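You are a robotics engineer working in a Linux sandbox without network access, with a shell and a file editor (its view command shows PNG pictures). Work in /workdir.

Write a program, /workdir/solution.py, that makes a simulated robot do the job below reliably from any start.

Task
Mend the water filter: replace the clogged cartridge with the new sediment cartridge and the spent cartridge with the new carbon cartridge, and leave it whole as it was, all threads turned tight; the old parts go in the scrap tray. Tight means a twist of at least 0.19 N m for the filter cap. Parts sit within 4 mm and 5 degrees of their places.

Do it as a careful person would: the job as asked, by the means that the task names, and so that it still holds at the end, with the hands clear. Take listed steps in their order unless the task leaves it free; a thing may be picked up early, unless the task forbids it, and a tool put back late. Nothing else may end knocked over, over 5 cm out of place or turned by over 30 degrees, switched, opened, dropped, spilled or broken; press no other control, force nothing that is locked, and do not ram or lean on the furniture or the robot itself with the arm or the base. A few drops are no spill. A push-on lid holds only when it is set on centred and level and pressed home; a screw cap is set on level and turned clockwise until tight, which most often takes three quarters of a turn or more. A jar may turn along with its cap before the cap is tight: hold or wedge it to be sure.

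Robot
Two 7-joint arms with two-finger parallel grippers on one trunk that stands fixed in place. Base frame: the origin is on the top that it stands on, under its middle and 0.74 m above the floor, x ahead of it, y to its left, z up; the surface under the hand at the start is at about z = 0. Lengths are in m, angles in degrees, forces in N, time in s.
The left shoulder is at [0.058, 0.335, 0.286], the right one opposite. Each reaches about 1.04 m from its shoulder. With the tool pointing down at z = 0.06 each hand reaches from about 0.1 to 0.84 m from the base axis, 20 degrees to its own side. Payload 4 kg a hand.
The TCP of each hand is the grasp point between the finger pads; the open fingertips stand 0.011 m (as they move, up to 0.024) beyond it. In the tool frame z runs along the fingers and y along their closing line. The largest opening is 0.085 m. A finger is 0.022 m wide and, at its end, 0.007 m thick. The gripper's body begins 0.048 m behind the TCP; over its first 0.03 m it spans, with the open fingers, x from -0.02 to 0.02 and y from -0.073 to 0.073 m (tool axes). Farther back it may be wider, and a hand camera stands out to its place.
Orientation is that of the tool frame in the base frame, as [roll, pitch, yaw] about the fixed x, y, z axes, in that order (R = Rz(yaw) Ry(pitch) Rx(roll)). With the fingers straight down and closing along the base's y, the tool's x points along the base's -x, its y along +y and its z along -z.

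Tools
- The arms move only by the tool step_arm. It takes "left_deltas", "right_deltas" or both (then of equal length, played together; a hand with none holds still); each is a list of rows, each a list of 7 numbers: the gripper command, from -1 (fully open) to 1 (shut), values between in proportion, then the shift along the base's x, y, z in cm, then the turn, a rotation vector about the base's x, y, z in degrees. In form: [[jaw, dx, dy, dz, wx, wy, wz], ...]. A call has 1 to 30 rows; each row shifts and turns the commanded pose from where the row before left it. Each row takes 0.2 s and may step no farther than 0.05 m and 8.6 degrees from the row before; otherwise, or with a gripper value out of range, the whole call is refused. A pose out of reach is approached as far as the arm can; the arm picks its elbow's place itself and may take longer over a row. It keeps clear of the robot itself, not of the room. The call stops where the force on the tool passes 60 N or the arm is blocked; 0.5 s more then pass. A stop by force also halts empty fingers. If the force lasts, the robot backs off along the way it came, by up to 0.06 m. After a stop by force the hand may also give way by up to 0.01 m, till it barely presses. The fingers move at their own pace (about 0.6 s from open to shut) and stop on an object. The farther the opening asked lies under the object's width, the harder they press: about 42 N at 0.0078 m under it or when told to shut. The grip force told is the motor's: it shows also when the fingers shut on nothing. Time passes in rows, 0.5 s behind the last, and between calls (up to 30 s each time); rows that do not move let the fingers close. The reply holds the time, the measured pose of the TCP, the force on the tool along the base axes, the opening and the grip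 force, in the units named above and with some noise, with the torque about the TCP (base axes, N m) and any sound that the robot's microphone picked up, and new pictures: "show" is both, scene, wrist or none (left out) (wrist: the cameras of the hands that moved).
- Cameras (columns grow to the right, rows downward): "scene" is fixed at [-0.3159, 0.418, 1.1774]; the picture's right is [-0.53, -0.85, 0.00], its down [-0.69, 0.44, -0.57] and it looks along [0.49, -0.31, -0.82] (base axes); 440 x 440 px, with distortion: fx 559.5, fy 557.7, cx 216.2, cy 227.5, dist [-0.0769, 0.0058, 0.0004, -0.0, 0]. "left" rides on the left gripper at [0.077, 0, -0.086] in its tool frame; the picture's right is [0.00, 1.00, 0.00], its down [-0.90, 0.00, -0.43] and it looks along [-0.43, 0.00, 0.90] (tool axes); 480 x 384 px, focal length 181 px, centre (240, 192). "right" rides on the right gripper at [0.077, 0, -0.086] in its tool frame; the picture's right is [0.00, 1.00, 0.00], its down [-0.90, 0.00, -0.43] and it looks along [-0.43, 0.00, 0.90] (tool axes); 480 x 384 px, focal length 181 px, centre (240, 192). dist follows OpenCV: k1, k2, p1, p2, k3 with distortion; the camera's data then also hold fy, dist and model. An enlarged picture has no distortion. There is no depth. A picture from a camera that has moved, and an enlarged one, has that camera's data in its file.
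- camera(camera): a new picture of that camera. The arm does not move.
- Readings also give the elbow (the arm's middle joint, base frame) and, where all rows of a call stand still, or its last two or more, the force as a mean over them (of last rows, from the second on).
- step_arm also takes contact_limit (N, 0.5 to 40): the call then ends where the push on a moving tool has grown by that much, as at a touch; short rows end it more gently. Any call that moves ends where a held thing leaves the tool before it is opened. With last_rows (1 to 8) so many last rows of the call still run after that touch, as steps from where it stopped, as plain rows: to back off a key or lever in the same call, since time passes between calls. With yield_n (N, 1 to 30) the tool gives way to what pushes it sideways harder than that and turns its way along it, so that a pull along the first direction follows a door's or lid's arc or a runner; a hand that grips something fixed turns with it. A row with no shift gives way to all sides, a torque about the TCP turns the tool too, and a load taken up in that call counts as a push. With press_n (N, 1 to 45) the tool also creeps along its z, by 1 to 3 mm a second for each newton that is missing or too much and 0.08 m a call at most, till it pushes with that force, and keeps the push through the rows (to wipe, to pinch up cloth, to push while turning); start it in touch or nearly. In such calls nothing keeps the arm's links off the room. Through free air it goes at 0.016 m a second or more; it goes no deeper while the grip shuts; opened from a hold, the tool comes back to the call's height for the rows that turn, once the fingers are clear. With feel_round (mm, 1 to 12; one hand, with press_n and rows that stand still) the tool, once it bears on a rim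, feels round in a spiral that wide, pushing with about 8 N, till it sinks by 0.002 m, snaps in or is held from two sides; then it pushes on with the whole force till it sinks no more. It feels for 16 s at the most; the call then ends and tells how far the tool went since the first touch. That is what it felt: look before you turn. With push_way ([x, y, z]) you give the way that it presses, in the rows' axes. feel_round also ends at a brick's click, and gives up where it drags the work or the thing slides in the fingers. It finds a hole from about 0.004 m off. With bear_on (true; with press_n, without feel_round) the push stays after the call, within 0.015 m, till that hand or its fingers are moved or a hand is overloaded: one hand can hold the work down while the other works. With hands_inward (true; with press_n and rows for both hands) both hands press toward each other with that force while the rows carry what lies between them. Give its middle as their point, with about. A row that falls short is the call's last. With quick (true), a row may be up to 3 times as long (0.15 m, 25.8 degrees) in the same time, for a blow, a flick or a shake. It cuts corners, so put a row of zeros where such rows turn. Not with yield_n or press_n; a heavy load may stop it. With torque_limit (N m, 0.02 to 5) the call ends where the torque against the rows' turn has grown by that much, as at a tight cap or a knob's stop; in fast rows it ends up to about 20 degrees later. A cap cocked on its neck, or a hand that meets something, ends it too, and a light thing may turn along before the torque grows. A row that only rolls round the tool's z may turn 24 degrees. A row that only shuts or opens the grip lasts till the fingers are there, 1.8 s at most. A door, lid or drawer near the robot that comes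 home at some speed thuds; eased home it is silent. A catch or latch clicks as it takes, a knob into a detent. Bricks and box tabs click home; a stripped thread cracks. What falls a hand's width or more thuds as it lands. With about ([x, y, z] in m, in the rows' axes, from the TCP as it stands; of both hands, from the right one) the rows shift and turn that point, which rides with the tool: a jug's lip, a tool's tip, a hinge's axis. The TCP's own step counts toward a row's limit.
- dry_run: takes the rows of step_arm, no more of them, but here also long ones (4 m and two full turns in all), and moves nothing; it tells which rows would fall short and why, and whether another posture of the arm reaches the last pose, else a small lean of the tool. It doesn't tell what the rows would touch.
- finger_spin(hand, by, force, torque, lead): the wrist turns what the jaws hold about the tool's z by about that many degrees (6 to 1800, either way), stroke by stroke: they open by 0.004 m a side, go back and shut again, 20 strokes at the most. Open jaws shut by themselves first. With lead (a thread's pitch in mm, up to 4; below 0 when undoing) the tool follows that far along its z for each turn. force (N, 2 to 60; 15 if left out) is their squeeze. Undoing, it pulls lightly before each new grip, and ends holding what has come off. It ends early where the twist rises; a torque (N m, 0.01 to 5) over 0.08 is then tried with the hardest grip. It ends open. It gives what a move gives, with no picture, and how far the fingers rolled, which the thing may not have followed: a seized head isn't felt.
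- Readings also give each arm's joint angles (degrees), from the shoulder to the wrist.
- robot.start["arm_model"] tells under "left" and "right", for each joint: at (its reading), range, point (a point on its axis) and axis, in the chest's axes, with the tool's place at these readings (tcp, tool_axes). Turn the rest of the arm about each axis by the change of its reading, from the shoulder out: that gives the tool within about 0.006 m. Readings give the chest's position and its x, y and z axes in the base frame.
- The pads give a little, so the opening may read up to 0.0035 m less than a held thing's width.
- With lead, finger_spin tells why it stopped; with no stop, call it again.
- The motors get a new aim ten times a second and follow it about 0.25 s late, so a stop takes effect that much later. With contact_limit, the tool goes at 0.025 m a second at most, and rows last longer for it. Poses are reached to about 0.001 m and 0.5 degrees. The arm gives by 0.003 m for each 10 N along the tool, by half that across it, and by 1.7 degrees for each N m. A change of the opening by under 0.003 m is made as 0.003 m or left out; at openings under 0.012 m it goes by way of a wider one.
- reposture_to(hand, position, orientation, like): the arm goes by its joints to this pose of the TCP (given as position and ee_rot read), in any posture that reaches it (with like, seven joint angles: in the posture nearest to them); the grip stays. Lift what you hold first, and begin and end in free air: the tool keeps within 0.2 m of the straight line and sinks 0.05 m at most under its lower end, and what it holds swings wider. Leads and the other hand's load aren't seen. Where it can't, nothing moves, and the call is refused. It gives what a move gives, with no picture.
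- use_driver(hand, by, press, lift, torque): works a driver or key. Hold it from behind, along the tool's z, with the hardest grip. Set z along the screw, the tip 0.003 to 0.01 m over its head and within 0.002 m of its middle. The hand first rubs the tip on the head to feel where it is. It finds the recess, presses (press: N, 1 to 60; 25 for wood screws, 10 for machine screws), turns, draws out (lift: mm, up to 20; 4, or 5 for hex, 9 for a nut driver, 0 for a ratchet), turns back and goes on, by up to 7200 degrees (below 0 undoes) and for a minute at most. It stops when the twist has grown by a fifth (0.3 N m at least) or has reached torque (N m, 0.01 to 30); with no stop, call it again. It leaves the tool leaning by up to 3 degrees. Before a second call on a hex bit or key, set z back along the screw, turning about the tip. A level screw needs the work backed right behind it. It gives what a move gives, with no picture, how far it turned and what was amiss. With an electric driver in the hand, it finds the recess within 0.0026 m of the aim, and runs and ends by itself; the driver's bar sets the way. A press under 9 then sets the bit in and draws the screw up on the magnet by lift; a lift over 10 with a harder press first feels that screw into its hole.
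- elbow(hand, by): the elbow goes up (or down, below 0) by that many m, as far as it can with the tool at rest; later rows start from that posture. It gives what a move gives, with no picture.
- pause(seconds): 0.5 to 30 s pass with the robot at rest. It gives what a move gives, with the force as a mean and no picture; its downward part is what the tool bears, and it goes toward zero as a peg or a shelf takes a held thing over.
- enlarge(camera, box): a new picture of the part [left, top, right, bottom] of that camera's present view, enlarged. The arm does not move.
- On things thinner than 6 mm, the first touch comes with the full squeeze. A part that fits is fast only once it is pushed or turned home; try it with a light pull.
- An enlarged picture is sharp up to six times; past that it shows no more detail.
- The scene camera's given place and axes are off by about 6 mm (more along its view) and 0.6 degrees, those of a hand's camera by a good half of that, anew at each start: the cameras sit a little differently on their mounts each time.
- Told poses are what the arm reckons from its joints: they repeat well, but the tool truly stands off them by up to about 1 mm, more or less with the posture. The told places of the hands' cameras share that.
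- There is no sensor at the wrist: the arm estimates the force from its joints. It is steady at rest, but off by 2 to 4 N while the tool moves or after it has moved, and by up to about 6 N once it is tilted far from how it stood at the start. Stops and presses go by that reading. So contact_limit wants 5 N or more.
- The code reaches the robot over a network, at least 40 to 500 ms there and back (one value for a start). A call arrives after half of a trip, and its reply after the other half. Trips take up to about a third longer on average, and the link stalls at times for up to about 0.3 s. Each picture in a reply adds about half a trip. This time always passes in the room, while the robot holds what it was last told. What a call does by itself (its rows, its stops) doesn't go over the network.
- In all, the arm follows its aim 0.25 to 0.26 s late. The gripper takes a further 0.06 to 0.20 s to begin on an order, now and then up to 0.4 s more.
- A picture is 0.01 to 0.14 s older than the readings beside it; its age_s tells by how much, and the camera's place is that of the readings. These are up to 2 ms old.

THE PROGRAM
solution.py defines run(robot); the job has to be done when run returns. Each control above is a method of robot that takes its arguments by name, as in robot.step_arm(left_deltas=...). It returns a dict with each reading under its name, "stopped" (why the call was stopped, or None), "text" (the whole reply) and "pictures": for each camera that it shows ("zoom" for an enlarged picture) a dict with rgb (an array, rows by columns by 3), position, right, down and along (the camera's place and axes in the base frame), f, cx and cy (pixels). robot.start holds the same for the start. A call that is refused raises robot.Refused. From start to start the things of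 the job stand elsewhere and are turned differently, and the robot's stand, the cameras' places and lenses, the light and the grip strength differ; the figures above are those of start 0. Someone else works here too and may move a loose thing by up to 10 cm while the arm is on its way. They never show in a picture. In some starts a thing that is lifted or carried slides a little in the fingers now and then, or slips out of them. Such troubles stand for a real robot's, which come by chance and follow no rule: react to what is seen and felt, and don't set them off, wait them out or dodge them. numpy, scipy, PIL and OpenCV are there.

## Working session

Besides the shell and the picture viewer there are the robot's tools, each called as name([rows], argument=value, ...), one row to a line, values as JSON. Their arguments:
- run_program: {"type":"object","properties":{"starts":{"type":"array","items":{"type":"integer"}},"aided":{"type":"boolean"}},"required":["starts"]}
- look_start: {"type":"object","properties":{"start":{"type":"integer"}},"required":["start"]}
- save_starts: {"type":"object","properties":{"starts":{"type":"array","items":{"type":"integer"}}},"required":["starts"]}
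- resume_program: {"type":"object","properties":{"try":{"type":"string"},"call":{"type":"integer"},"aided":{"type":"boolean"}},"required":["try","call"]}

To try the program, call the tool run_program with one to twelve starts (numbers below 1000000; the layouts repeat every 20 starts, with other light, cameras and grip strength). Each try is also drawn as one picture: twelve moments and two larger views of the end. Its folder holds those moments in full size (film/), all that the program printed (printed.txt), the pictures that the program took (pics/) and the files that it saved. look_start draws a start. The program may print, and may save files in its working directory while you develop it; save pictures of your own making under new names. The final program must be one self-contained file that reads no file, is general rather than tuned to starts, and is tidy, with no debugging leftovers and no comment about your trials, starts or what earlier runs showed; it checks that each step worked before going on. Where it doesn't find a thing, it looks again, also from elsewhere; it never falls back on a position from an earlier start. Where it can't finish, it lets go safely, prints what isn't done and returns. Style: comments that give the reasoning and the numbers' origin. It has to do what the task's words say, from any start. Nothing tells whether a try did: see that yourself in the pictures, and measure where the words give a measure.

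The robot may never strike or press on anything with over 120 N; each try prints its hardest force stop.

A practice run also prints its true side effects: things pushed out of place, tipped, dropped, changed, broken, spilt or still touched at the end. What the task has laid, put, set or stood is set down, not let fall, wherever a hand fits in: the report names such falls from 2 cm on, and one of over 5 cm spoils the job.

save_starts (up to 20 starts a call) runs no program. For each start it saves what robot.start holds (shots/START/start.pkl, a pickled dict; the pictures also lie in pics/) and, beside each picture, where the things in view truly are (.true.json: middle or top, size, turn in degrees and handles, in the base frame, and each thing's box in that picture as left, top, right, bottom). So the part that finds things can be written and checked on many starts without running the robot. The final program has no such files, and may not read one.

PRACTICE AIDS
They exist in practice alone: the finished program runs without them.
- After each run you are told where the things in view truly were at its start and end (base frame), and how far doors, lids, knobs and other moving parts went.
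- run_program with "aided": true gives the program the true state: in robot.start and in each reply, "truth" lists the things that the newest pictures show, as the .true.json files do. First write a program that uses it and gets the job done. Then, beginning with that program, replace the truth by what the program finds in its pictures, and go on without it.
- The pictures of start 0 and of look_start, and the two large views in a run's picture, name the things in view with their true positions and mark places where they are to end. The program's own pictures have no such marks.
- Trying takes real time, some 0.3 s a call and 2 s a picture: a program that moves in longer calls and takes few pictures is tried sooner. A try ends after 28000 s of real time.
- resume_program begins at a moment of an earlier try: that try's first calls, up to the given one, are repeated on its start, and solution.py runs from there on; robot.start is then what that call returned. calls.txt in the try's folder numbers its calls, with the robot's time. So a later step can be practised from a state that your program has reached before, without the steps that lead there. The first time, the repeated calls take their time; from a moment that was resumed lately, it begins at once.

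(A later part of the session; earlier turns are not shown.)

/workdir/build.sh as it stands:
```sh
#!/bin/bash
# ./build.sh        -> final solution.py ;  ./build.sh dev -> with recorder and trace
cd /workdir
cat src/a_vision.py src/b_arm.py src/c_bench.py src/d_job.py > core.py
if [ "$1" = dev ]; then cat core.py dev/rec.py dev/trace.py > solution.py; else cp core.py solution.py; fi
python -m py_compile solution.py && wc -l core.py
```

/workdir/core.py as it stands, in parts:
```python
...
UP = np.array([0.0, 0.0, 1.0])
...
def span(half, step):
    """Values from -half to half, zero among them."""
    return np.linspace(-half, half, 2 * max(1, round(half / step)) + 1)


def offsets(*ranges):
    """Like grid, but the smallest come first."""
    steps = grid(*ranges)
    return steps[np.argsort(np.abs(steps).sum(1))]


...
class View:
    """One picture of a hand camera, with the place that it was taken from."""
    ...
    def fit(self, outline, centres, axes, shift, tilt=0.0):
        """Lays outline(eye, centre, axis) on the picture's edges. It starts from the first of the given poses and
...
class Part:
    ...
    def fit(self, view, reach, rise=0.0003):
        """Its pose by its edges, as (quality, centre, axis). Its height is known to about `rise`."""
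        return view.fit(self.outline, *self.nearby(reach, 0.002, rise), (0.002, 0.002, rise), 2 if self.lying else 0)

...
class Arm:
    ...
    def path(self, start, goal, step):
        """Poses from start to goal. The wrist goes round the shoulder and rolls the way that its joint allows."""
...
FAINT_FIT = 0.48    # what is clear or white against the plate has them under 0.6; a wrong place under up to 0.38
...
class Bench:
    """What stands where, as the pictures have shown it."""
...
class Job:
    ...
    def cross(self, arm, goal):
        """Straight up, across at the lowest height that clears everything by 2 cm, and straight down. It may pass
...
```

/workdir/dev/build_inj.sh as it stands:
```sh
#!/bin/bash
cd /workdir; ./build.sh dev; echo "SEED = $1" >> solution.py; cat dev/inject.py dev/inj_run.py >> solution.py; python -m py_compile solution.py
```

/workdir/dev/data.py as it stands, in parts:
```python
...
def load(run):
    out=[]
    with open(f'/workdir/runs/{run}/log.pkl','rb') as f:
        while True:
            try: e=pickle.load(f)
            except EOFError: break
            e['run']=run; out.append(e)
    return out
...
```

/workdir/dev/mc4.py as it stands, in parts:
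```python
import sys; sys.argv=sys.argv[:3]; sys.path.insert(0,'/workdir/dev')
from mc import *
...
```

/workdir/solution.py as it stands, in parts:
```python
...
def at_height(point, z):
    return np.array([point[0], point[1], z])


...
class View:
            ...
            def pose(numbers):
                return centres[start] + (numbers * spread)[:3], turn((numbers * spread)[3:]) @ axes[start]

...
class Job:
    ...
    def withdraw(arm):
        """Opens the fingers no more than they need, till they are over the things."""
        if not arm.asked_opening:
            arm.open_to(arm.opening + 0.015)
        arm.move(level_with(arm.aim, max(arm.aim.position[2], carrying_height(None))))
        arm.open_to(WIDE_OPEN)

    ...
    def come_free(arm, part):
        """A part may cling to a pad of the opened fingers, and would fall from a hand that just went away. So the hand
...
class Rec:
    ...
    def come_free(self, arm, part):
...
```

```bash
cd /workdir && cat > dev/cf1.py <<'EOF'
import sys, pickle, glob, numpy as np
sys.path.insert(0, '/workdir')
from core import *
import collections
res = collections.defaultdict(list)
for f in sorted(glob.glob('runs/044_*/comefree.pkl')):
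    h = open(f, 'rb')
    while True:
        try: d = pickle.load(h)
        except EOFError: break
        part = next(p for p in Bench().parts if p.name == d['name'])
        part.housing, part.axis = None, d['axis']
        v = View(d['picture'], d['mount'], d['opening'])
        closing = d['axes'][:, 1]
        for side, up in ((0.0075, 0.011), (-0.0075, 0.012), (0.003, 0.009)):
            part.centre = d['centre'] - side * closing - up * UP
            steps = offsets(span(0.009, 0.0015), np.arange(9) * 0.0015, span(0.003, 0.0015))
            q, c, _ = v.fit(part.outline, part.centre + steps @ [closing, UP, np.cross(UP, closing)], part.axis, (0.002,) * 3)
            res[d['name'], round(d['centre'][2], 2)].append((q, 1000 * (c[2] - part.centre[2] - up), q >= FAINT_FIT and c[2] >= part.centre[2] + 0.006))
for k, v in res.items():
    v = np.array(v); print(k, 'q min %.2f' % v[:, 0].min(), 'err %.1f..%.1f' % (v[:, 1].min(), v[:, 1].max()), 'fired', int(v[:, 2].sum()), 'of', len(v))
EOF
python3 dev/cf1.py; grep -e "-> calibrate" runs/044_start108/trace.txt
```

```text
('first cap', np.float64(0.02)) q min 0.91 err -0.7..0.2 fired 24 of 24
('second cap', np.float64(0.02)) q min 0.87 err -0.9..0.4 fired 24 of 24
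('clogged cartridge', np.float64(0.07)) q min 0.79 err -0.3..0.3 fired 24 of 24
('spent cartridge', np.float64(0.07)) q min 0.84 err -0.4..0.1 fired 24 of 24
('sediment cartridge', np.float64(0.1)) q min 0.55 err -0.3..2.7 fired 24 of 24
('carbon cartridge', np.float64(0.1)) q min 0.68 err -0.6..0.2 fired 24 of 24
('first cap', np.float64(0.16)) q min 0.87 err -0.2..0.3 fired 24 of 24
('second cap', np.float64(0.16)) q min 0.87 err -0.4..0.3 fired 24 of 24
  23.8 #15   -> calibrate right [ 0.9728 -0.8613  5.3682 -0.035  -0.0907 -0.0659]
  49.1 #30   -> calibrate left [ 2.0649 -2.0133 -5.185   0.0458 -0.0113 -0.0303]
```

```bash
cd /workdir && ./build.sh && cat >> solution.py <<'EOF'


def run(robot):
    job = Job(robot)
    arm, part = job.arms[0], job.bench.caps[1]
    arm.mount = np.array([0.0020649, -0.0020133, -0.005185, 0.0458, -0.0113, -0.0303])
    arm.asked_opening = 0
    part.housing, part.axis, part.centre = None, UP, at_height(arm.pose.position, 0.023)
    fit0 = View.fit
    def fit(v, *a):
        r = fit0(v, *a); print('fit', round(r[0], 2), np.round(1000 * (r[1] - part.centre), 1)); return r
    View.fit = fit
    job.come_free(arm, part)
    job.withdraw(arm)
    r = robot.camera(camera='left')
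    print([(t['centre'], t['tilt']) for t in r['truth'] if t['name'] == 'filter cap' and t['centre'][1] < 0])
EOF
```

```text
1683 core.py
```

resume_program(try="036_start108", call=107, aided=true)

```text
start 108: the program ran to its end; ended at 215 s after 11 calls; force stops 0; side effects: none; picture: runs/045_start108/film.png
truly, at the start (base frame, m): sediment cartridge middle [0.235, 0.088, 0.063], turned 22.0 degrees; carbon cartridge middle [0.191, 0.275, 0.063], turned -90.0 degrees; filter cap middle [0.355, 0.058, 0.146], turned -90.0 degrees; filter cap middle [0.355, -0.058, 0.146], turned -90.0 degrees; clogged cartridge middle [0.355, 0.058, 0.101], turned -90.0 degrees; spent cartridge middle [0.355, -0.058, 0.101], turned -90.0 degrees; scrap tray top [0.345, -0.29, 0.004], turned -90.0 degrees; water filter middle [0.383, 0.009, 0.068], turned -90.0 degrees; leaflet middle [0.625, 0.13, 0.133], turned -100.0 degrees; scrap tray middle [0.345, -0.29, 0.018], turned -90.0 degrees
truly, at the end (base frame, m): sediment cartridge middle [0.235, 0.088, 0.063], turned 22.0 degrees; carbon cartridge middle [0.191, 0.275, 0.063], turned -90.0 degrees; filter cap middle [0.399, 0.22, 0.023], turned -155.0 degrees; filter cap middle [0.197, -0.053, 0.023], turned 149.0 degrees; clogged cartridge middle [0.355, 0.058, 0.101], turned -89.0 degrees; spent cartridge middle [0.358, -0.058, 0.101], turned -90.0 degrees; scrap tray top [0.345, -0.29, 0.004], turned -90.0 degrees; water filter middle [0.383, 0.009, 0.068], turned -89.0 degrees; scrap tray middle [0.345, -0.29, 0.018], turned -90.0 degrees
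fit 0.92 [ 6.8  4.6 11. ]
fit 0.97 [-2.4  8.4 -0.4]
[([0.197, -0.053, 0.023], 0)]
```

```bash
cd /workdir; cat dev/inj_run.py; dev/build_inj.sh 7 && tail -3 solution.py
```

```text
_run_plain = _run
def _run(rec):
    init = Job.__init__
    def init2(self, robot):
        init(self, robot)
        _random.seed(int(abs(sum(robot.start['left_position']) + robot.start['pictures']['left']['rgb'].mean()) * 1e5) + SEED)
        inject(robot, self, lambda part: 0.03, 3)
    Job.__init__ = init2
    _run_plain(rec)
1683 core.py
        inject(robot, self, lambda part: 0.03, 3)
    Job.__init__ = init2
    _run_plain(rec)
```

run_program(starts=[1,5,8,11,13,16], aided=true)

```text
start 1: the program ran to its end; ended at 658 s after 382 calls; force stops 0; side effects: none; picture: runs/046_start1/film.png
truly, at the start (base frame, m): sediment cartridge middle [0.237, 0.006, 0.063], turned -35.0 degrees; carbon cartridge middle [0.59, 0.193, 0.063], turned 39.0 degrees; filter cap middle [0.355, 0.008, 0.146], turned -90.0 degrees; filter cap middle [0.355, -0.108, 0.146], turned -90.0 degrees; clogged cartridge middle [0.355, 0.008, 0.101], turned -90.0 degrees; spent cartridge middle [0.355, -0.108, 0.101], turned -90.0 degrees; scrap tray top [0.345, -0.34, 0.004], turned -90.0 degrees; leaflet middle [0.588, -0.146, 0.133], turned -90.0 degrees; scrap tray middle [0.345, -0.34, 0.018], turned -90.0 degrees; water filter middle [0.383, -0.041, 0.068], turned -90.0 degrees
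truly, at the end (base frame, m): sediment cartridge middle [0.356, 0.007, 0.101], turned -48.0 degrees; carbon cartridge middle [0.354, -0.108, 0.101], turned -2.0 degrees; filter cap middle [0.355, 0.008, 0.146], turned 180.0 degrees; filter cap middle [0.355, -0.108, 0.146], turned -179.0 degrees; clogged cartridge middle [0.388, -0.39, 0.067], turned -153.0 degrees; spent cartridge middle [0.387, -0.3, 0.067], turned -121.0 degrees; scrap tray top [0.345, -0.34, 0.004], turned -90.0 degrees
The filter is mended.
end  657.8 #382

start 5: the program ran to its end; ended at 728 s after 385 calls; force stops 0; side effects: none; picture: runs/046_start5/film.png
truly, at the start (base frame, m): sediment cartridge middle [0.393, 0.311, 0.063], turned 78.0 degrees; carbon cartridge middle [0.218, 0.269, 0.063], turned 137.0 degrees; filter cap middle [0.255, 0.058, 0.146], turned -90.0 degrees; filter cap middle [0.255, -0.058, 0.146], turned -90.0 degrees; clogged cartridge middle [0.255, 0.058, 0.101], turned -90.0 degrees; spent cartridge middle [0.255, -0.058, 0.101], turned -90.0 degrees; scrap tray top [0.245, -0.29, 0.004], turned -90.0 degrees; leaflet middle [0.534, -0.041, 0.133], turned -99.0 degrees; water filter middle [0.283, 0.009, 0.068], turned -90.0 degrees; scrap tray middle [0.245, -0.29, 0.018], turned -90.0 degrees
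truly, at the end (base frame, m): sediment cartridge middle [0.267, 0.057, 0.101], turned 17.0 degrees; carbon cartridge middle [0.255, -0.056, 0.101], turned 91.0 degrees; filter cap middle [0.267, 0.058, 0.146], turned 159.0 degrees; filter cap middle [0.255, -0.058, 0.146], turned -169.0 degrees; clogged cartridge middle [0.295, -0.34, 0.067], turned -154.0 degrees; spent cartridge middle [0.286, -0.244, 0.067], turned -123.0 degrees; scrap tray top [0.245, -0.29, 0.004], turned -90.0 degrees
INJECT sediment cartridge [0.26 0.06 0.17]
INJECT second cap [ 0.25 -0.06  0.17]
The filter is mended.
end  727.5 #385

start 8: the program ran to its end; ended at 796 s after 466 calls; force stops 0; side effects: none; picture: runs/046_start8/film.png
truly, at the start (base frame, m): sediment cartridge middle [0.235, 0.088, 0.063], turned 22.0 degrees; carbon cartridge middle [0.191, 0.275, 0.063], turned -90.0 degrees; filter cap middle [0.355, 0.058, 0.146], turned -90.0 degrees; filter cap middle [0.355, -0.058, 0.146], turned -90.0 degrees; clogged cartridge middle [0.355, 0.058, 0.101], turned -90.0 degrees; spent cartridge middle [0.355, -0.058, 0.101], turned -90.0 degrees; scrap tray top [0.345, -0.29, 0.004], turned -90.0 degrees; scrap tray middle [0.345, -0.29, 0.018], turned -90.0 degrees; water filter middle [0.383, 0.009, 0.068], turned -90.0 degrees; leaflet middle [0.625, 0.13, 0.133], turned -100.0 degrees
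truly, at the end (base frame, m): sediment cartridge middle [0.355, 0.058, 0.101], turned -62.0 degrees; carbon cartridge middle [0.353, -0.057, 0.101], turned -119.0 degrees; filter cap middle [0.354, 0.058, 0.146], turned 178.0 degrees; filter cap middle [0.354, -0.058, 0.146], turned 178.0 degrees; clogged cartridge middle [0.391, -0.334, 0.067], turned -143.0 degrees; spent cartridge middle [0.392, -0.245, 0.067], turned -118.0 degrees; scrap tray top [0.345, -0.29, 0.004], turned -90.0 degrees
INJECT sediment cartridge [0.23 0.09 0.22]
 322.0 #202 Trying to put in the sediment cartridge: the sediment cartridge slipped out of the fingers.
INJECT sediment cartridge [0.21 0.12 0.32]
 358.9 #222 heard thud
 361.2 #224 Trying to put in the sediment cartridge: the sediment cartridge slipped out of the fingers.
INJECT sediment cartridge [0.35 0.06 0.27]
 502.6 #306 heard thud
The filter is mended.
end  795.5 #466

start 11: the program ran to its end; ended at 861 s after 426 calls; force stops 0; side effects: none; picture: runs/046_start11/film.png
truly, at the start (base frame, m): sediment cartridge middle [0.424, 0.225, 0.063], turned -40.0 degrees; carbon cartridge middle [0.254, 0.234, 0.063], turned 154.0 degrees; filter cap middle [0.355, 0.058, 0.146], turned -90.0 degrees; filter cap middle [0.355, -0.058, 0.146], turned -90.0 degrees; clogged cartridge middle [0.355, 0.058, 0.101], turned -90.0 degrees; spent cartridge middle [0.355, -0.058, 0.101], turned -90.0 degrees; scrap tray top [0.345, -0.29, 0.004], turned -90.0 degrees; leaflet middle [0.659, 0.063, 0.133], turned -92.0 degrees; water filter middle [0.383, 0.009, 0.068], turned -90.0 degrees; scrap tray middle [0.345, -0.29, 0.018], turned -90.0 degrees
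truly, at the end (base frame, m): sediment cartridge middle [0.354, 0.058, 0.101], turned -66.0 degrees; carbon cartridge middle [0.354, -0.058, 0.101], turned 128.0 degrees; filter cap middle [0.354, 0.058, 0.146], turned 45.0 degrees; filter cap middle [0.354, -0.058, 0.146], turned 177.0 degrees; clogged cartridge middle [0.389, -0.331, 0.067], turned -142.0 degrees; spent cartridge middle [0.391, -0.241, 0.067], turned -117.0 degrees; scrap tray top [0.345, -0.29, 0.004], turned -90.0 degrees
INJECT first cap [0.21 0.08 0.24]
 142.4 #64 heard thud
 145.2 #66 Trying to take off the first cap: the first cap slipped out of the fingers.
The filter is mended.
end  861.3 #426

start 13: the program ran to its end; ended at 827 s after 405 calls; force stops 0; side effects: none; picture: runs/046_start13/film.png
truly, at the start (base frame, m): sediment cartridge middle [0.222, 0.069, 0.063], turned -132.0 degrees; carbon cartridge middle [0.393, 0.255, 0.063], turned 67.0 degrees; filter cap middle [0.355, 0.058, 0.146], turned -90.0 degrees; filter cap middle [0.355, -0.058, 0.146], turned -90.0 degrees; clogged cartridge middle [0.355, 0.058, 0.101], turned -90.0 degrees; spent cartridge middle [0.355, -0.058, 0.101], turned -90.0 degrees; scrap tray top [0.345, -0.29, 0.004], turned -90.0 degrees; leaflet middle [0.631, -0.083, 0.133], turned -82.0 degrees; water filter middle [0.383, 0.009, 0.068], turned -90.0 degrees; scrap tray middle [0.345, -0.29, 0.018], turned -90.0 degrees
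truly, at the end (base frame, m): sediment cartridge middle [0.354, 0.059, 0.101], turned -147.0 degrees; carbon cartridge middle [0.356, -0.059, 0.101], turned 28.0 degrees; filter cap middle [0.354, 0.058, 0.146], turned 179.0 degrees; filter cap middle [0.355, -0.058, 0.146], turned 160.0 degrees; clogged cartridge middle [0.391, -0.335, 0.067], turned -144.0 degrees; spent cartridge middle [0.39, -0.246, 0.067], turned -118.0 degrees; scrap tray top [0.345, -0.29, 0.004], turned -90.0 degrees
INJECT second cap [0.5  0.22 0.03]
INJECT second cap [0.5  0.22 0.1 ]
 644.8 #326 Trying to screw on the second cap: the second cap slipped out of the fingers.
INJECT second cap [ 0.35 -0.06  0.17]
The filter is mended.
end  827.3 #405

start 16: the program ran to its end; ended at 767 s after 475 calls; force stops 0; side effects: sediment new on the floor; picture: runs/046_start16/film.png
truly, at the start (base frame, m): sediment cartridge middle [0.31, 0.449, 0.063], turned 129.0 degrees; carbon cartridge middle [0.273, 0.315, 0.063], turned -23.0 degrees; filter cap middle [0.305, 0.108, 0.146], turned -90.0 degrees; filter cap middle [0.305, -0.008, 0.146], turned -90.0 degrees; clogged cartridge middle [0.305, 0.108, 0.101], turned -90.0 degrees; spent cartridge middle [0.305, -0.008, 0.101], turned -90.0 degrees; scrap tray top [0.295, -0.24, 0.004], turned -90.0 degrees; water filter middle [0.333, 0.059, 0.068], turned -90.0 degrees; leaflet middle [0.563, 0.116, 0.133], turned -97.0 degrees; scrap tray middle [0.295, -0.24, 0.018], turned -90.0 degrees
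truly, at the end (base frame, m): carbon cartridge middle [0.273, 0.315, 0.063], turned -23.0 degrees; filter cap middle [0.38, 0.26, 0.023], turned -153.0 degrees; filter cap middle [0.41, 0.369, 0.023], turned -115.0 degrees; clogged cartridge middle [0.346, -0.285, 0.067], turned -116.0 degrees; spent cartridge middle [0.34, -0.196, 0.067], turned -99.0 degrees; scrap tray top [0.295, -0.24, 0.004], turned -90.0 degrees
INJECT clogged cartridge [ 0.35 -0.29  0.14]
INJECT spent cartridge [ 0.34 -0.2   0.13]
 370.8 #224 Trying to put in the sediment cartridge: the sediment cartridge slipped out of the fingers.
 416.0 #257 Trying to put in the sediment cartridge: the sediment cartridge did not stay where it was put.
INJECT sediment cartridge [0.41 0.41 0.32]
 440.4 #269 heard thud, thud, thud
 442.8 #271 Trying to put in the sediment cartridge: the sediment cartridge slipped out of the fingers.
 568.8 #345 Trying to put in the sediment cartridge: the sediment cartridge is not where it seemed to be.
 584.6 #357 Trying to put in the sediment cartridge: the sediment cartridge is not where it seemed to be.
 643.8 #397 Trying to put in the sediment cartridge: the sediment cartridge is not where it seemed to be.
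 658.3 #406 Trying to put in the sediment cartridge: the sediment cartridge is not where it seemed to be.
 682.0 #422 Trying to put in the sediment cartridge: the sediment cartridge is not where it seemed to be.
 742.3 #462 Trying to put in the sediment cartridge: the sediment cartridge is not where it seemed to be.
 760.9 #472 Trying to put in the sediment cartridge: the sediment cartridge is not where it seemed to be.
Not done: put in the sediment cartridge, put in the carbon cartridge, screw on the first cap, screw on the second cap, check the scrap tray, take the hands away.
end  767.0 #475
```

```bash
cd /workdir && grep -h COMEFREE runs/046_*/trace.txt | awk '{ if ($0 ~ /z0 0.0(19|20|29)/ || $0 ~ /q 0\.[0-4]/) print }' | cut -c1-150; echo; awk '$1>395 && $1<425' runs/046_start16/trace.txt | cut -c1-210; ls runs/046_start16/pics | grep png | tr '\n' ' ' | cut -c1-1500
```

```text
 479.5 #261 COMEFREE first cap z0 0.029 q 0.96 rise -0.4 side 3.5 fwd -0.5 err [3.5, 0.5, 0.0] tilt 90
 410.7 #252 COMEFREE sediment cartridge z0 0.019 q 0.93 rise -0.2 side -7.2 fwd -0.6 err [6.5, -5.7, -0.5] tilt 90
 412.4 #253 COMEFREE sediment cartridge z0 0.019 q 0.79 rise 0.7 side -2.3 fwd 1.8 err [2.4, 1.7, -0.5] tilt 90

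 397.7 #242      step_arm l [0.2485, 0.4427, 0.3211] [-179.9, 14.9, 6.3] F [-0.2, 0.4, -0.7] Tz 0.02 op 0.0389 [-39, -1, -14, 107, 5, 88, 18]  
 397.7 #242 set_down left  
 397.7 #242 carry left 
 399.6 #243      step_arm l [0.2242, 0.4502, 0.3206] [180.0, 14.8, 34.5] F [-1.0, -0.3, -0.2] Tz -0.05 op 0.0389 [-45, -2, -8, 108, 0, 89, 2]  
 399.6 #244 check_grip left 
 399.6 #245   -> fit      q 0.89 [210.0, 439.9, 311.9] [0.8241 0.5664 0.0035]
 399.6 #245   -> fit      q 0.84 [210.2, 439.7, 312.4] [ 0.821   0.5708 -0.0046]
 399.6 #245   -> check_grip left  [-14.3, 0.0, 12.4] [ 0.9659 -0.     -0.2588] err [1.2, 0.6, 0.2] tilt 90
 399.6 #245 lower left   
 402.8 #246      step_arm l [0.2538, 0.47, 0.3203] [180.0, 14.8, 34.4] F [-2.7, -0.8, -0.4] Tz 0.1 op 0.0389 [-44, 2, -8, 104, 1, 89, 1]  
 405.4 #247      step_arm l [0.253, 0.4696, 0.0584] [180.0, 14.8, 34.4] F [-1.0, 0.1, -0.2] Tz 0.05 op 0.0389 [-42, 30, -9, 130, 7, 36, -7]  
 408.6 #248      step_arm l [0.2536, 0.4699, 0.0277] [180.0, 14.9, 34.4] F [-1.3, 0.5, 2.5] Tz 0.07 op 0.0389 [-41, 35, -7, 131, 8, 30, -8] stopped in row 13 (left hand): the force on the tool changed by as muc
 408.6 #248   -> lower left    True -0.1
 408.6 #248 release left 
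 409.8 #249      step_arm l [0.2536, 0.47, 0.0277] [180.0, 14.9, 34.4] F [-1.5, 0.1, 0.5] Tz 0.12 op 0.0543 [-41, 35, -7, 131, 8, 30, -8]  
 410.7 #250      step_arm l [0.2535, 0.4699, 0.0358] [180.0, 14.9, 34.4] F [-0.8, 0.5, -0.2] Tz -0.01 op 0.0543 [-41, 34, -7, 130, 8, 31, -7]  
 410.7 #252   -> fit     q 0.93 [235.0, 465.9, 19.3] [0.8251 0.565  0.    ]
 410.7 #252 COMEFREE sediment cartridge z0 0.019 q 0.93 rise -0.2 side -7.2 fwd -0.6 err [6.5, -5.7, -0.5] tilt 90
 413.8 #253      step_arm l [0.2535, 0.4694, 0.2399] [180.0, 14.8, 34.4] F [-1.1, -0.8, -0.5] Tz -0.07 op 0.0543 [-44, 7, -10, 114, 1, 73, 0]  
 414.8 #254      step_arm l [0.2535, 0.4694, 0.2398] [180.0, 14.9, 34.4] F [-1.0, -0.4, -0.7] Tz -0.05 op 0.0851 [-44, 7, -10, 114, 1, 73, 0]  
 414.8 #254 examine sediment cartridge
 416.0 #255      step_arm l [0.239, 0.461, 0.2404] [179.8, -0.1, 34.4] F [-0.4, -0.5, -1.5] Tz 0.01 op 0.0851 [-46, -7, -8, 126, -1, 61, 4]  
 416.0 #256   TRACK sediment cartridge [0.2395 0.4603 0.0195] -> [0.22   0.4828 0.0195] (array([0.8387, 0.5446, 0.    ]), 'err [-2.0, 0.8, -0.5] tilt 90') cpu 0.1
 416.0 #257   -> fit      q 0.94 [221.5, 482.4, 19.0] [0.8272 0.5582 0.0653]
 416.0 #257   -> fit      q 0.30 [263.7, 508.7, 62.4] [0. 0. 1.]
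 416.0 #257   -> fit      q 0.94 [221.5, 482.4, 19.0] [0.8272 0.5582 0.0653]
 416.0 #257   -> examine sediment cartridge   [221.5, 482.4, 19.5] [0.8289 0.5593 0.    ] err [-0.5, 0.4, -0.5] tilt 90
 416.0 #257 !!!!! TROUBLE the sediment cartridge did not stay where it was put
 416.0 #257 back_off 
 418.2 #258      step_arm l [0.2391, 0.461, 0.2403] [179.9, 0.0, 34.4] F [-0.6, -0.4, -1.6] Tz 0.03 op 0.0851 [-46, -7, -8, 126, -1, 61, 4]  
 418.2 #258 seat sediment cartridge 
 418.2 #258 make_room sediment cartridge
 418.2 #258 pick sediment cartridge 
 418.2 #258 reach_for sediment cartridge 
 418.2 #258 hover sediment cartridge 
 420.2 #259      step_arm l [0.2573, 0.5074, 0.2397] [180.0, 40.0, 33.8] F [-1.3, -0.4, -0.7] Tz 0.09 op 0.0851 [-45, 29, -9, 95, 5, 96, 0]  
 421.4 #260      step_arm l [0.2575, 0.5073, 0.1899] [-179.9, 40.0, 33.8] F [-2.6, -0.8, 1.2] Tz 0.14 op 0.0851 [-44, 34, -8, 99, 6, 88, -1]  
 421.4 #260 sight left sediment cartridge
 421.4 #262   -> fit      q 0.90 [223.3, 483.4, 19.5] [ 0.8273  0.5617 -0.0001]
 421.4 #262   -> sight left sediment cartridge [223.3, 483.4, 19.5] z 19.5 err [1.3, 1.4, -0.5] tilt 90
 423.1 #263      step_arm l [0.2575, 0.5073, 0.1901] [-179.9, 40.0, 33.8] F [-2.6, -1.1, 1.2] Tz 0.11 op 0.0851 [-44, 34, -8, 99, 6, 88, -1]  
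 424.1 #264      step_arm l [0.259, 0.5084, 0.1898] [-179.9, 40.0, 34.3] F [-3.3, -1.3, 0.3] Tz 0.04 op 0.0851 [-44, 34, -8, 98, 6, 88, -1]  
000_left.png 000_right.png 000_scene.png 006_left.png 012_right.png 013_zoom.png 017_right.png 018_zoom.png 023_right.png 024_zoom.png 031_left.png 032_zoom.png 036_left.png 037_zoom.png 043_left.png 044_zoom.png 048_left.png 049_zoom.png 051_left.png 052_zoom.png 056_left.png 057_zoom.png 061_left.png 062_zoom.png 088_left.png 089_zoom.png 096_left.png 097_zoom.png 102_left.png 103_zoom.png 107_left.png 108_zoom.png 112_left.png 113_zoom.png 137_left.png 138_zoom.png 144_left.png 145_zoom.png 150_left.png 151_zoom.png 154_left.png 155_zoom.png 156_left.png 163_right.png 164_zoom.png 165_right.png 170_right.png 171_zoom.png 175_right.png 176_zoom.png 182_right.png 183_zoom.png 191_right.png 192_zoom.png 199_right.png 200_zoom.png 204_right.png 205_zoom.png 209_right.png 210_zoom.png 214_right.png 215_zoom.png 220_right.png 221_zoom.png 230_right.png 231_zoom.png 238_right.png 239_zoom.png 243_right.png 244_zoom.png 249_left.png 250_zoom.png 256_left.png 257_zoom.png 265_left.png 268_left.png 269_zoom.png 272_left.png 273_zoom.png 281_left.png 282_zoom.png 289_left.png 290_zoom.png 294_left.png 295_zoom.png 299_left.png 300_zoom.png 317_right.png 319_right.png 321_right.png 323_right.png 325_right.png 330_left.png 332_left.png 336_right.png 340_left.png 342_left.png 347_right.png 349_right.png 351_right.png 353_right.png 355_right.png 359_left.png 361_left.png 366_right.png 370_left.png 372_left.png 376_right.png 378_right.png 381_right.png 383_right.png 386_right.png 388_righ
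```

```bash
cd /workdir && ./build.sh && cp solution.py dev/final_047.py && diff dev/final_036.py solution.py; awk 'length>120' solution.py | wc -l; grep -n -E "open\(|pickle|truth|_log|import os" solution.py; python3 -m pyflakes solution.py 2>&1 | head -3
```

```text
1683 core.py
345c345
<         if abs(height) - self.half > 0.1 * np.linalg.norm(eye - self.centre):
---
>         if abs(height) - self.half > 0.1 * np.linalg.norm(eye - self.centre) or not curves:
1389a1390,1406
>     @staticmethod
>     def come_free(arm, part):
>         """A part may cling to a pad of the opened fingers, and would fall from a hand that just went away. So the hand
>         lifts by a harmless 8 mm and looks; if the part has come along, it is put down again."""
>         arm.open_to(arm.opening + 0.015)
>         closing = arm.aim.axes[:, 1]
>         # As it opens, a pad goes 7.5 mm aside and about 3 mm up.
>         steps = offsets(span(0.009, 0.0015), np.arange(9) * 0.0015, span(0.003, 0.0015))
>         centres = part.centre + steps @ [closing, UP, np.cross(UP, closing)]
>         for _ in range(5):
>             arm.move(raised(arm.aim, 0.008))
>             zoom = arm.enlarge(arm.view(), part.surround(0.02))
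>             quality, centre, _ = zoom.fit(part.outline, centres, part.axis, (0.002,) * 3)
>             if quality < FAINT_FIT or centre[2] < part.centre[2] + 0.006:
>                 return
>             arm.feel(-0.008)
> 
1394a1412
>         self.come_free(arm, part)
0
python3.13: No module named pyflakes
```

run_program(starts=[120,121,122,123,124,125,126,127,128,129], aided=false)

```text
start 120: the program ran to its end; ended at 713 s after 398 calls; force stops 0; side effects: none; picture: runs/047_start120/film.png
truly, at the start (base frame, m): sediment cartridge middle [0.252, 0.265, 0.063], turned 91.0 degrees; carbon cartridge middle [0.332, 0.221, 0.063], turned 120.0 degrees; filter cap middle [0.255, 0.058, 0.146], turned -90.0 degrees; filter cap middle [0.255, -0.058, 0.146], turned -90.0 degrees; clogged cartridge middle [0.255, 0.058, 0.101], turned -90.0 degrees; spent cartridge middle [0.255, -0.058, 0.101], turned -90.0 degrees; scrap tray top [0.245, -0.29, 0.004], turned -90.0 degrees; leaflet middle [0.545, 0.035, 0.133], turned -85.0 degrees; water filter middle [0.283, 0.009, 0.068], turned -90.0 degrees; scrap tray middle [0.245, -0.29, 0.018], turned -90.0 degrees
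truly, at the end (base frame, m): sediment cartridge middle [0.255, 0.058, 0.101], turned 56.0 degrees; carbon cartridge middle [0.254, -0.057, 0.101], turned 79.0 degrees; filter cap middle [0.255, 0.058, 0.146], turned 178.0 degrees; filter cap middle [0.254, -0.058, 0.146], turned 177.0 degrees; clogged cartridge middle [0.293, -0.345, 0.067], turned -170.0 degrees; spent cartridge middle [0.288, -0.247, 0.067], turned -124.0 degrees; scrap tray top [0.245, -0.29, 0.004], turned -90.0 degrees
Trying to scrap the clogged cartridge: the clogged cartridge slipped out of the fingers.
The filter is mended.

start 121: the program ran to its end; ended at 742 s after 374 calls; force stops 0; side effects: none; picture: runs/047_start121/film.png
truly, at the start (base frame, m): sediment cartridge middle [0.237, 0.006, 0.063], turned -35.0 degrees; carbon cartridge middle [0.59, 0.193, 0.063], turned 39.0 degrees; filter cap middle [0.355, 0.008, 0.146], turned -90.0 degrees; filter cap middle [0.355, -0.108, 0.146], turned -90.0 degrees; clogged cartridge middle [0.355, 0.008, 0.101], turned -90.0 degrees; spent cartridge middle [0.355, -0.108, 0.101], turned -90.0 degrees; scrap tray top [0.345, -0.34, 0.004], turned -90.0 degrees; leaflet middle [0.588, -0.146, 0.133], turned -90.0 degrees; scrap tray middle [0.345, -0.34, 0.018], turned -90.0 degrees; water filter middle [0.383, -0.041, 0.068], turned -90.0 degrees
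truly, at the end (base frame, m): sediment cartridge middle [0.355, 0.008, 0.101], turned -50.0 degrees; carbon cartridge middle [0.354, -0.108, 0.101], turned -1.0 degrees; filter cap middle [0.355, 0.008, 0.146], turned 180.0 degrees; filter cap middle [0.355, -0.108, 0.146], turned 180.0 degrees; clogged cartridge middle [0.39, -0.39, 0.067], turned -148.0 degrees; spent cartridge middle [0.389, -0.3, 0.067], turned -121.0 degrees; scrap tray top [0.345, -0.34, 0.004], turned -90.0 degrees
The filter is mended.

start 122: the program ran to its end; ended at 672 s after 373 calls; force stops 0; side effects: none; picture: runs/047_start122/film.png
truly, at the start (base frame, m): sediment cartridge middle [0.172, 0.135, 0.063], turned 153.0 degrees; carbon cartridge middle [0.34, 0.276, 0.063], turned 113.0 degrees; filter cap middle [0.305, 0.108, 0.146], turned -90.0 degrees; filter cap middle [0.305, -0.008, 0.146], turned -90.0 degrees; clogged cartridge middle [0.305, 0.108, 0.101], turned -90.0 degrees; spent cartridge middle [0.305, -0.008, 0.101], turned -90.0 degrees; scrap tray top [0.295, -0.24, 0.004], turned -90.0 degrees; leaflet middle [0.597, 0.149, 0.133], turned -90.0 degrees; water filter middle [0.333, 0.059, 0.068], turned -90.0 degrees; scrap tray middle [0.295, -0.24, 0.018], turned -90.0 degrees
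truly, at the end (base frame, m): sediment cartridge middle [0.302, 0.109, 0.101], turned 170.0 degrees; carbon cartridge middle [0.303, -0.008, 0.101], turned 68.0 degrees; filter cap middle [0.303, 0.108, 0.146], turned 170.0 degrees; filter cap middle [0.303, -0.008, 0.146], turned -160.0 degrees; clogged cartridge middle [0.343, -0.282, 0.067], turned -141.0 degrees; spent cartridge middle [0.341, -0.193, 0.067], turned -118.0 degrees; scrap tray top [0.295, -0.24, 0.004], turned -90.0 degrees
Trying to put in the carbon cartridge: the carbon cartridge slipped out of the fingers.
The filter is mended.

start 123: the program ran to its end; ended at 719 s after 366 calls; force stops 0; side effects: none; picture: runs/047_start123/film.png
truly, at the start (base frame, m): sediment cartridge middle [0.195, 0.134, 0.063], turned -111.0 degrees; carbon cartridge middle [0.334, 0.245, 0.063], turned 86.0 degrees; filter cap middle [0.305, 0.108, 0.146], turned -90.0 degrees; filter cap middle [0.305, -0.008, 0.146], turned -90.0 degrees; clogged cartridge middle [0.305, 0.108, 0.101], turned -90.0 degrees; spent cartridge middle [0.305, -0.008, 0.101], turned -90.0 degrees; scrap tray top [0.295, -0.24, 0.004], turned -90.0 degrees; leaflet middle [0.582, 0.057, 0.133], turned -98.0 degrees; water filter middle [0.333, 0.059, 0.068], turned -90.0 degrees; scrap tray middle [0.295, -0.24, 0.018], turned -90.0 degrees
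truly, at the end (base frame, m): sediment cartridge middle [0.306, 0.108, 0.101], turned -98.0 degrees; carbon cartridge middle [0.304, -0.008, 0.101], turned 49.0 degrees; filter cap middle [0.305, 0.108, 0.146], turned 178.0 degrees; filter cap middle [0.304, -0.008, 0.146], turned -178.0 degrees; clogged cartridge middle [0.343, -0.187, 0.067], turned -110.0 degrees; spent cartridge middle [0.341, -0.284, 0.067], turned -134.0 degrees; scrap tray top [0.295, -0.24, 0.004], turned -90.0 degrees
The filter is mended.

start 124: the program ran to its end; ended at 819 s after 379 calls; force stops 0; side effects: none; picture: runs/047_start124/film.png
truly, at the start (base frame, m): sediment cartridge middle [0.137, 0.199, 0.063], turned 95.0 degrees; carbon cartridge middle [0.139, 0.006, 0.063], turned 102.0 degrees; filter cap middle [0.255, 0.008, 0.146], turned -90.0 degrees; filter cap middle [0.255, -0.108, 0.146], turned -90.0 degrees; clogged cartridge middle [0.255, 0.008, 0.101], turned -90.0 degrees; spent cartridge middle [0.255, -0.108, 0.101], turned -90.0 degrees; scrap tray top [0.245, -0.34, 0.004], turned -90.0 degrees; leaflet middle [0.517, -0.088, 0.133], turned -92.0 degrees; water filter middle [0.283, -0.041, 0.068], turned -90.0 degrees; scrap tray middle [0.245, -0.34, 0.018], turned -90.0 degrees
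truly, at the end (base frame, m): sediment cartridge middle [0.255, 0.01, 0.101], turned 153.0 degrees; carbon cartridge middle [0.254, -0.107, 0.101], turned 79.0 degrees; filter cap middle [0.255, 0.008, 0.146], turned -156.0 degrees; filter cap middle [0.255, -0.108, 0.146], turned 176.0 degrees; clogged cartridge middle [0.288, -0.379, 0.067], turned -161.0 degrees; spent cartridge middle [0.29, -0.296, 0.067], turned -109.0 degrees; scrap tray top [0.245, -0.34, 0.004], turned -90.0 degrees
The filter is mended.

start 125: the program ran to its end; ended at 703 s after 388 calls; force stops 0; side effects: none; picture: runs/047_start125/film.png
truly, at the start (base frame, m): sediment cartridge middle [0.393, 0.311, 0.063], turned 78.0 degrees; carbon cartridge middle [0.218, 0.269, 0.063], turned 137.0 degrees; filter cap middle [0.255, 0.058, 0.146], turned -90.0 degrees; filter cap middle [0.255, -0.058, 0.146], turned -90.0 degrees; clogged cartridge middle [0.255, 0.058, 0.101], turned -90.0 degrees; spent cartridge middle [0.255, -0.058, 0.101], turned -90.0 degrees; scrap tray top [0.245, -0.29, 0.004], turned -90.0 degrees; leaflet middle [0.534, -0.041, 0.133], turned -99.0 degrees; water filter middle [0.283, 0.009, 0.068], turned -90.0 degrees
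truly, at the end (base frame, m): sediment cartridge middle [0.257, 0.058, 0.101], turned 26.0 degrees; carbon cartridge middle [0.256, -0.059, 0.101], turned 96.0 degrees; filter cap middle [0.255, 0.058, 0.146], turned 120.0 degrees; filter cap middle [0.255, -0.058, 0.146], turned 177.0 degrees; clogged cartridge middle [0.291, -0.344, 0.067], turned -155.0 degrees; spent cartridge middle [0.29, -0.244, 0.067], turned -123.0 degrees; scrap tray top [0.245, -0.29, 0.004], turned -90.0 degrees
Trying to screw on the first cap: the first cap is not where it was.
The filter is mended.

start 126: the program ran to its end; ended at 681 s after 392 calls; force stops 0; side effects: none; picture: runs/047_start126/film.png
truly, at the start (base frame, m): sediment cartridge middle [0.193, 0.145, 0.063], turned -26.0 degrees; carbon cartridge middle [0.348, 0.16, 0.063], turned 59.0 degrees; filter cap middle [0.305, 0.008, 0.146], turned -90.0 degrees; filter cap middle [0.305, -0.108, 0.146], turned -90.0 degrees; clogged cartridge middle [0.305, 0.008, 0.101], turned -90.0 degrees; spent cartridge middle [0.305, -0.108, 0.101], turned -90.0 degrees; scrap tray top [0.295, -0.34, 0.004], turned -90.0 degrees; leaflet middle [0.582, -0.045, 0.133], turned -96.0 degrees; water filter middle [0.333, -0.041, 0.068], turned -90.0 degrees; scrap tray middle [0.295, -0.34, 0.018], turned -90.0 degrees
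truly, at the end (base frame, m): sediment cartridge middle [0.304, 0.008, 0.101], turned -27.0 degrees; carbon cartridge middle [0.304, -0.108, 0.101], turned 42.0 degrees; filter cap middle [0.305, 0.008, 0.146], turned -180.0 degrees; filter cap middle [0.304, -0.108, 0.146], turned 176.0 degrees; clogged cartridge middle [0.334, -0.386, 0.067], turned -174.0 degrees; spent cartridge middle [0.341, -0.295, 0.067], turned -125.0 degrees; scrap tray top [0.295, -0.34, 0.004], turned -90.0 degrees
Trying to scrap the clogged cartridge: the clogged cartridge slipped out of the fingers.
The filter is mended.

start 127: the program ran to its end; ended at 628 s after 369 calls; force stops 0; side effects: none; picture: runs/047_start127/film.png
truly, at the start (base frame, m): sediment cartridge middle [0.355, 0.278, 0.063], turned 58.0 degrees; carbon cartridge middle [0.282, 0.237, 0.063], turned -127.0 degrees; filter cap middle [0.355, 0.108, 0.146], turned -90.0 degrees; filter cap middle [0.355, -0.008, 0.146], turned -90.0 degrees; clogged cartridge middle [0.355, 0.108, 0.101], turned -90.0 degrees; spent cartridge middle [0.355, -0.008, 0.101], turned -90.0 degrees; scrap tray top [0.345, -0.24, 0.004], turned -90.0 degrees; water filter middle [0.383, 0.059, 0.068], turned -90.0 degrees; scrap tray middle [0.345, -0.24, 0.018], turned -90.0 degrees; leaflet middle [0.619, 0.077, 0.133], turned -98.0 degrees
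truly, at the end (base frame, m): sediment cartridge middle [0.352, 0.108, 0.101], turned 32.0 degrees; carbon cartridge middle [0.354, -0.008, 0.101], turned -152.0 degrees; filter cap middle [0.353, 0.107, 0.146], turned 176.0 degrees; filter cap middle [0.354, -0.009, 0.146], turned -180.0 degrees; clogged cartridge middle [0.287, -0.188, 0.067], turned -118.0 degrees; spent cartridge middle [0.389, -0.285, 0.067], turned -129.0 degrees; scrap tray top [0.345, -0.24, 0.004], turned -90.0 degrees
The filter is mended.

start 128: the program ran to its end; ended at 652 s after 367 calls; force stops 0; side effects: none; picture: runs/047_start128/film.png
truly, at the start (base frame, m): sediment cartridge middle [0.235, 0.088, 0.063], turned 22.0 degrees; carbon cartridge middle [0.191, 0.275, 0.063], turned -90.0 degrees; filter cap middle [0.355, 0.058, 0.146], turned -90.0 degrees; filter cap middle [0.355, -0.058, 0.146], turned -90.0 degrees; clogged cartridge middle [0.355, 0.058, 0.101], turned -90.0 degrees; spent cartridge middle [0.355, -0.058, 0.101], turned -90.0 degrees; scrap tray top [0.345, -0.29, 0.004], turned -90.0 degrees; water filter middle [0.383, 0.009, 0.068], turned -90.0 degrees; scrap tray middle [0.345, -0.29, 0.018], turned -90.0 degrees; leaflet middle [0.625, 0.13, 0.133], turned -100.0 degrees
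truly, at the end (base frame, m): sediment cartridge middle [0.355, 0.057, 0.101], turned 3.0 degrees; carbon cartridge middle [0.354, -0.058, 0.101], turned -118.0 degrees; filter cap middle [0.355, 0.058, 0.146], turned 173.0 degrees; filter cap middle [0.355, -0.058, 0.146], turned 178.0 degrees; clogged cartridge middle [0.39, -0.333, 0.067], turned -143.0 degrees; spent cartridge middle [0.391, -0.244, 0.067], turned -117.0 degrees; scrap tray top [0.345, -0.29, 0.004], turned -90.0 degrees
The filter is mended.

start 129: the program ran to its end; ended at 788 s after 375 calls; force stops 0; side effects: none; picture: runs/047_start129/film.png
truly, at the start (base frame, m): sediment cartridge middle [0.251, 0.253, 0.063], turned 156.0 degrees; carbon cartridge middle [0.118, 0.112, 0.063], turned -140.0 degrees; filter cap middle [0.305, 0.108, 0.146], turned -90.0 degrees; filter cap middle [0.305, -0.008, 0.146], turned -90.0 degrees; clogged cartridge middle [0.305, 0.108, 0.101], turned -90.0 degrees; spent cartridge middle [0.305, -0.008, 0.101], turned -90.0 degrees; scrap tray top [0.295, -0.24, 0.004], turned -90.0 degrees; leaflet middle [0.56, 0.031, 0.133], turned -82.0 degrees; water filter middle [0.333, 0.059, 0.068], turned -90.0 degrees; scrap tray middle [0.295, -0.24, 0.018], turned -90.0 degrees
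truly, at the end (base frame, m): sediment cartridge middle [0.306, 0.108, 0.101], turned 136.0 degrees; carbon cartridge middle [0.307, -0.009, 0.101], turned -119.0 degrees; filter cap middle [0.305, 0.108, 0.146], turned 180.0 degrees; filter cap middle [0.306, -0.008, 0.146], turned -179.0 degrees; clogged cartridge middle [0.342, -0.289, 0.067], turned -141.0 degrees; spent cartridge middle [0.34, -0.199, 0.067], turned -118.0 degrees; scrap tray top [0.295, -0.24, 0.004], turned -90.0 degrees
The filter is mended.
```

```bash
cd /workdir; cmp solution.py dev/final_047.py
```

```text
(no output)
```

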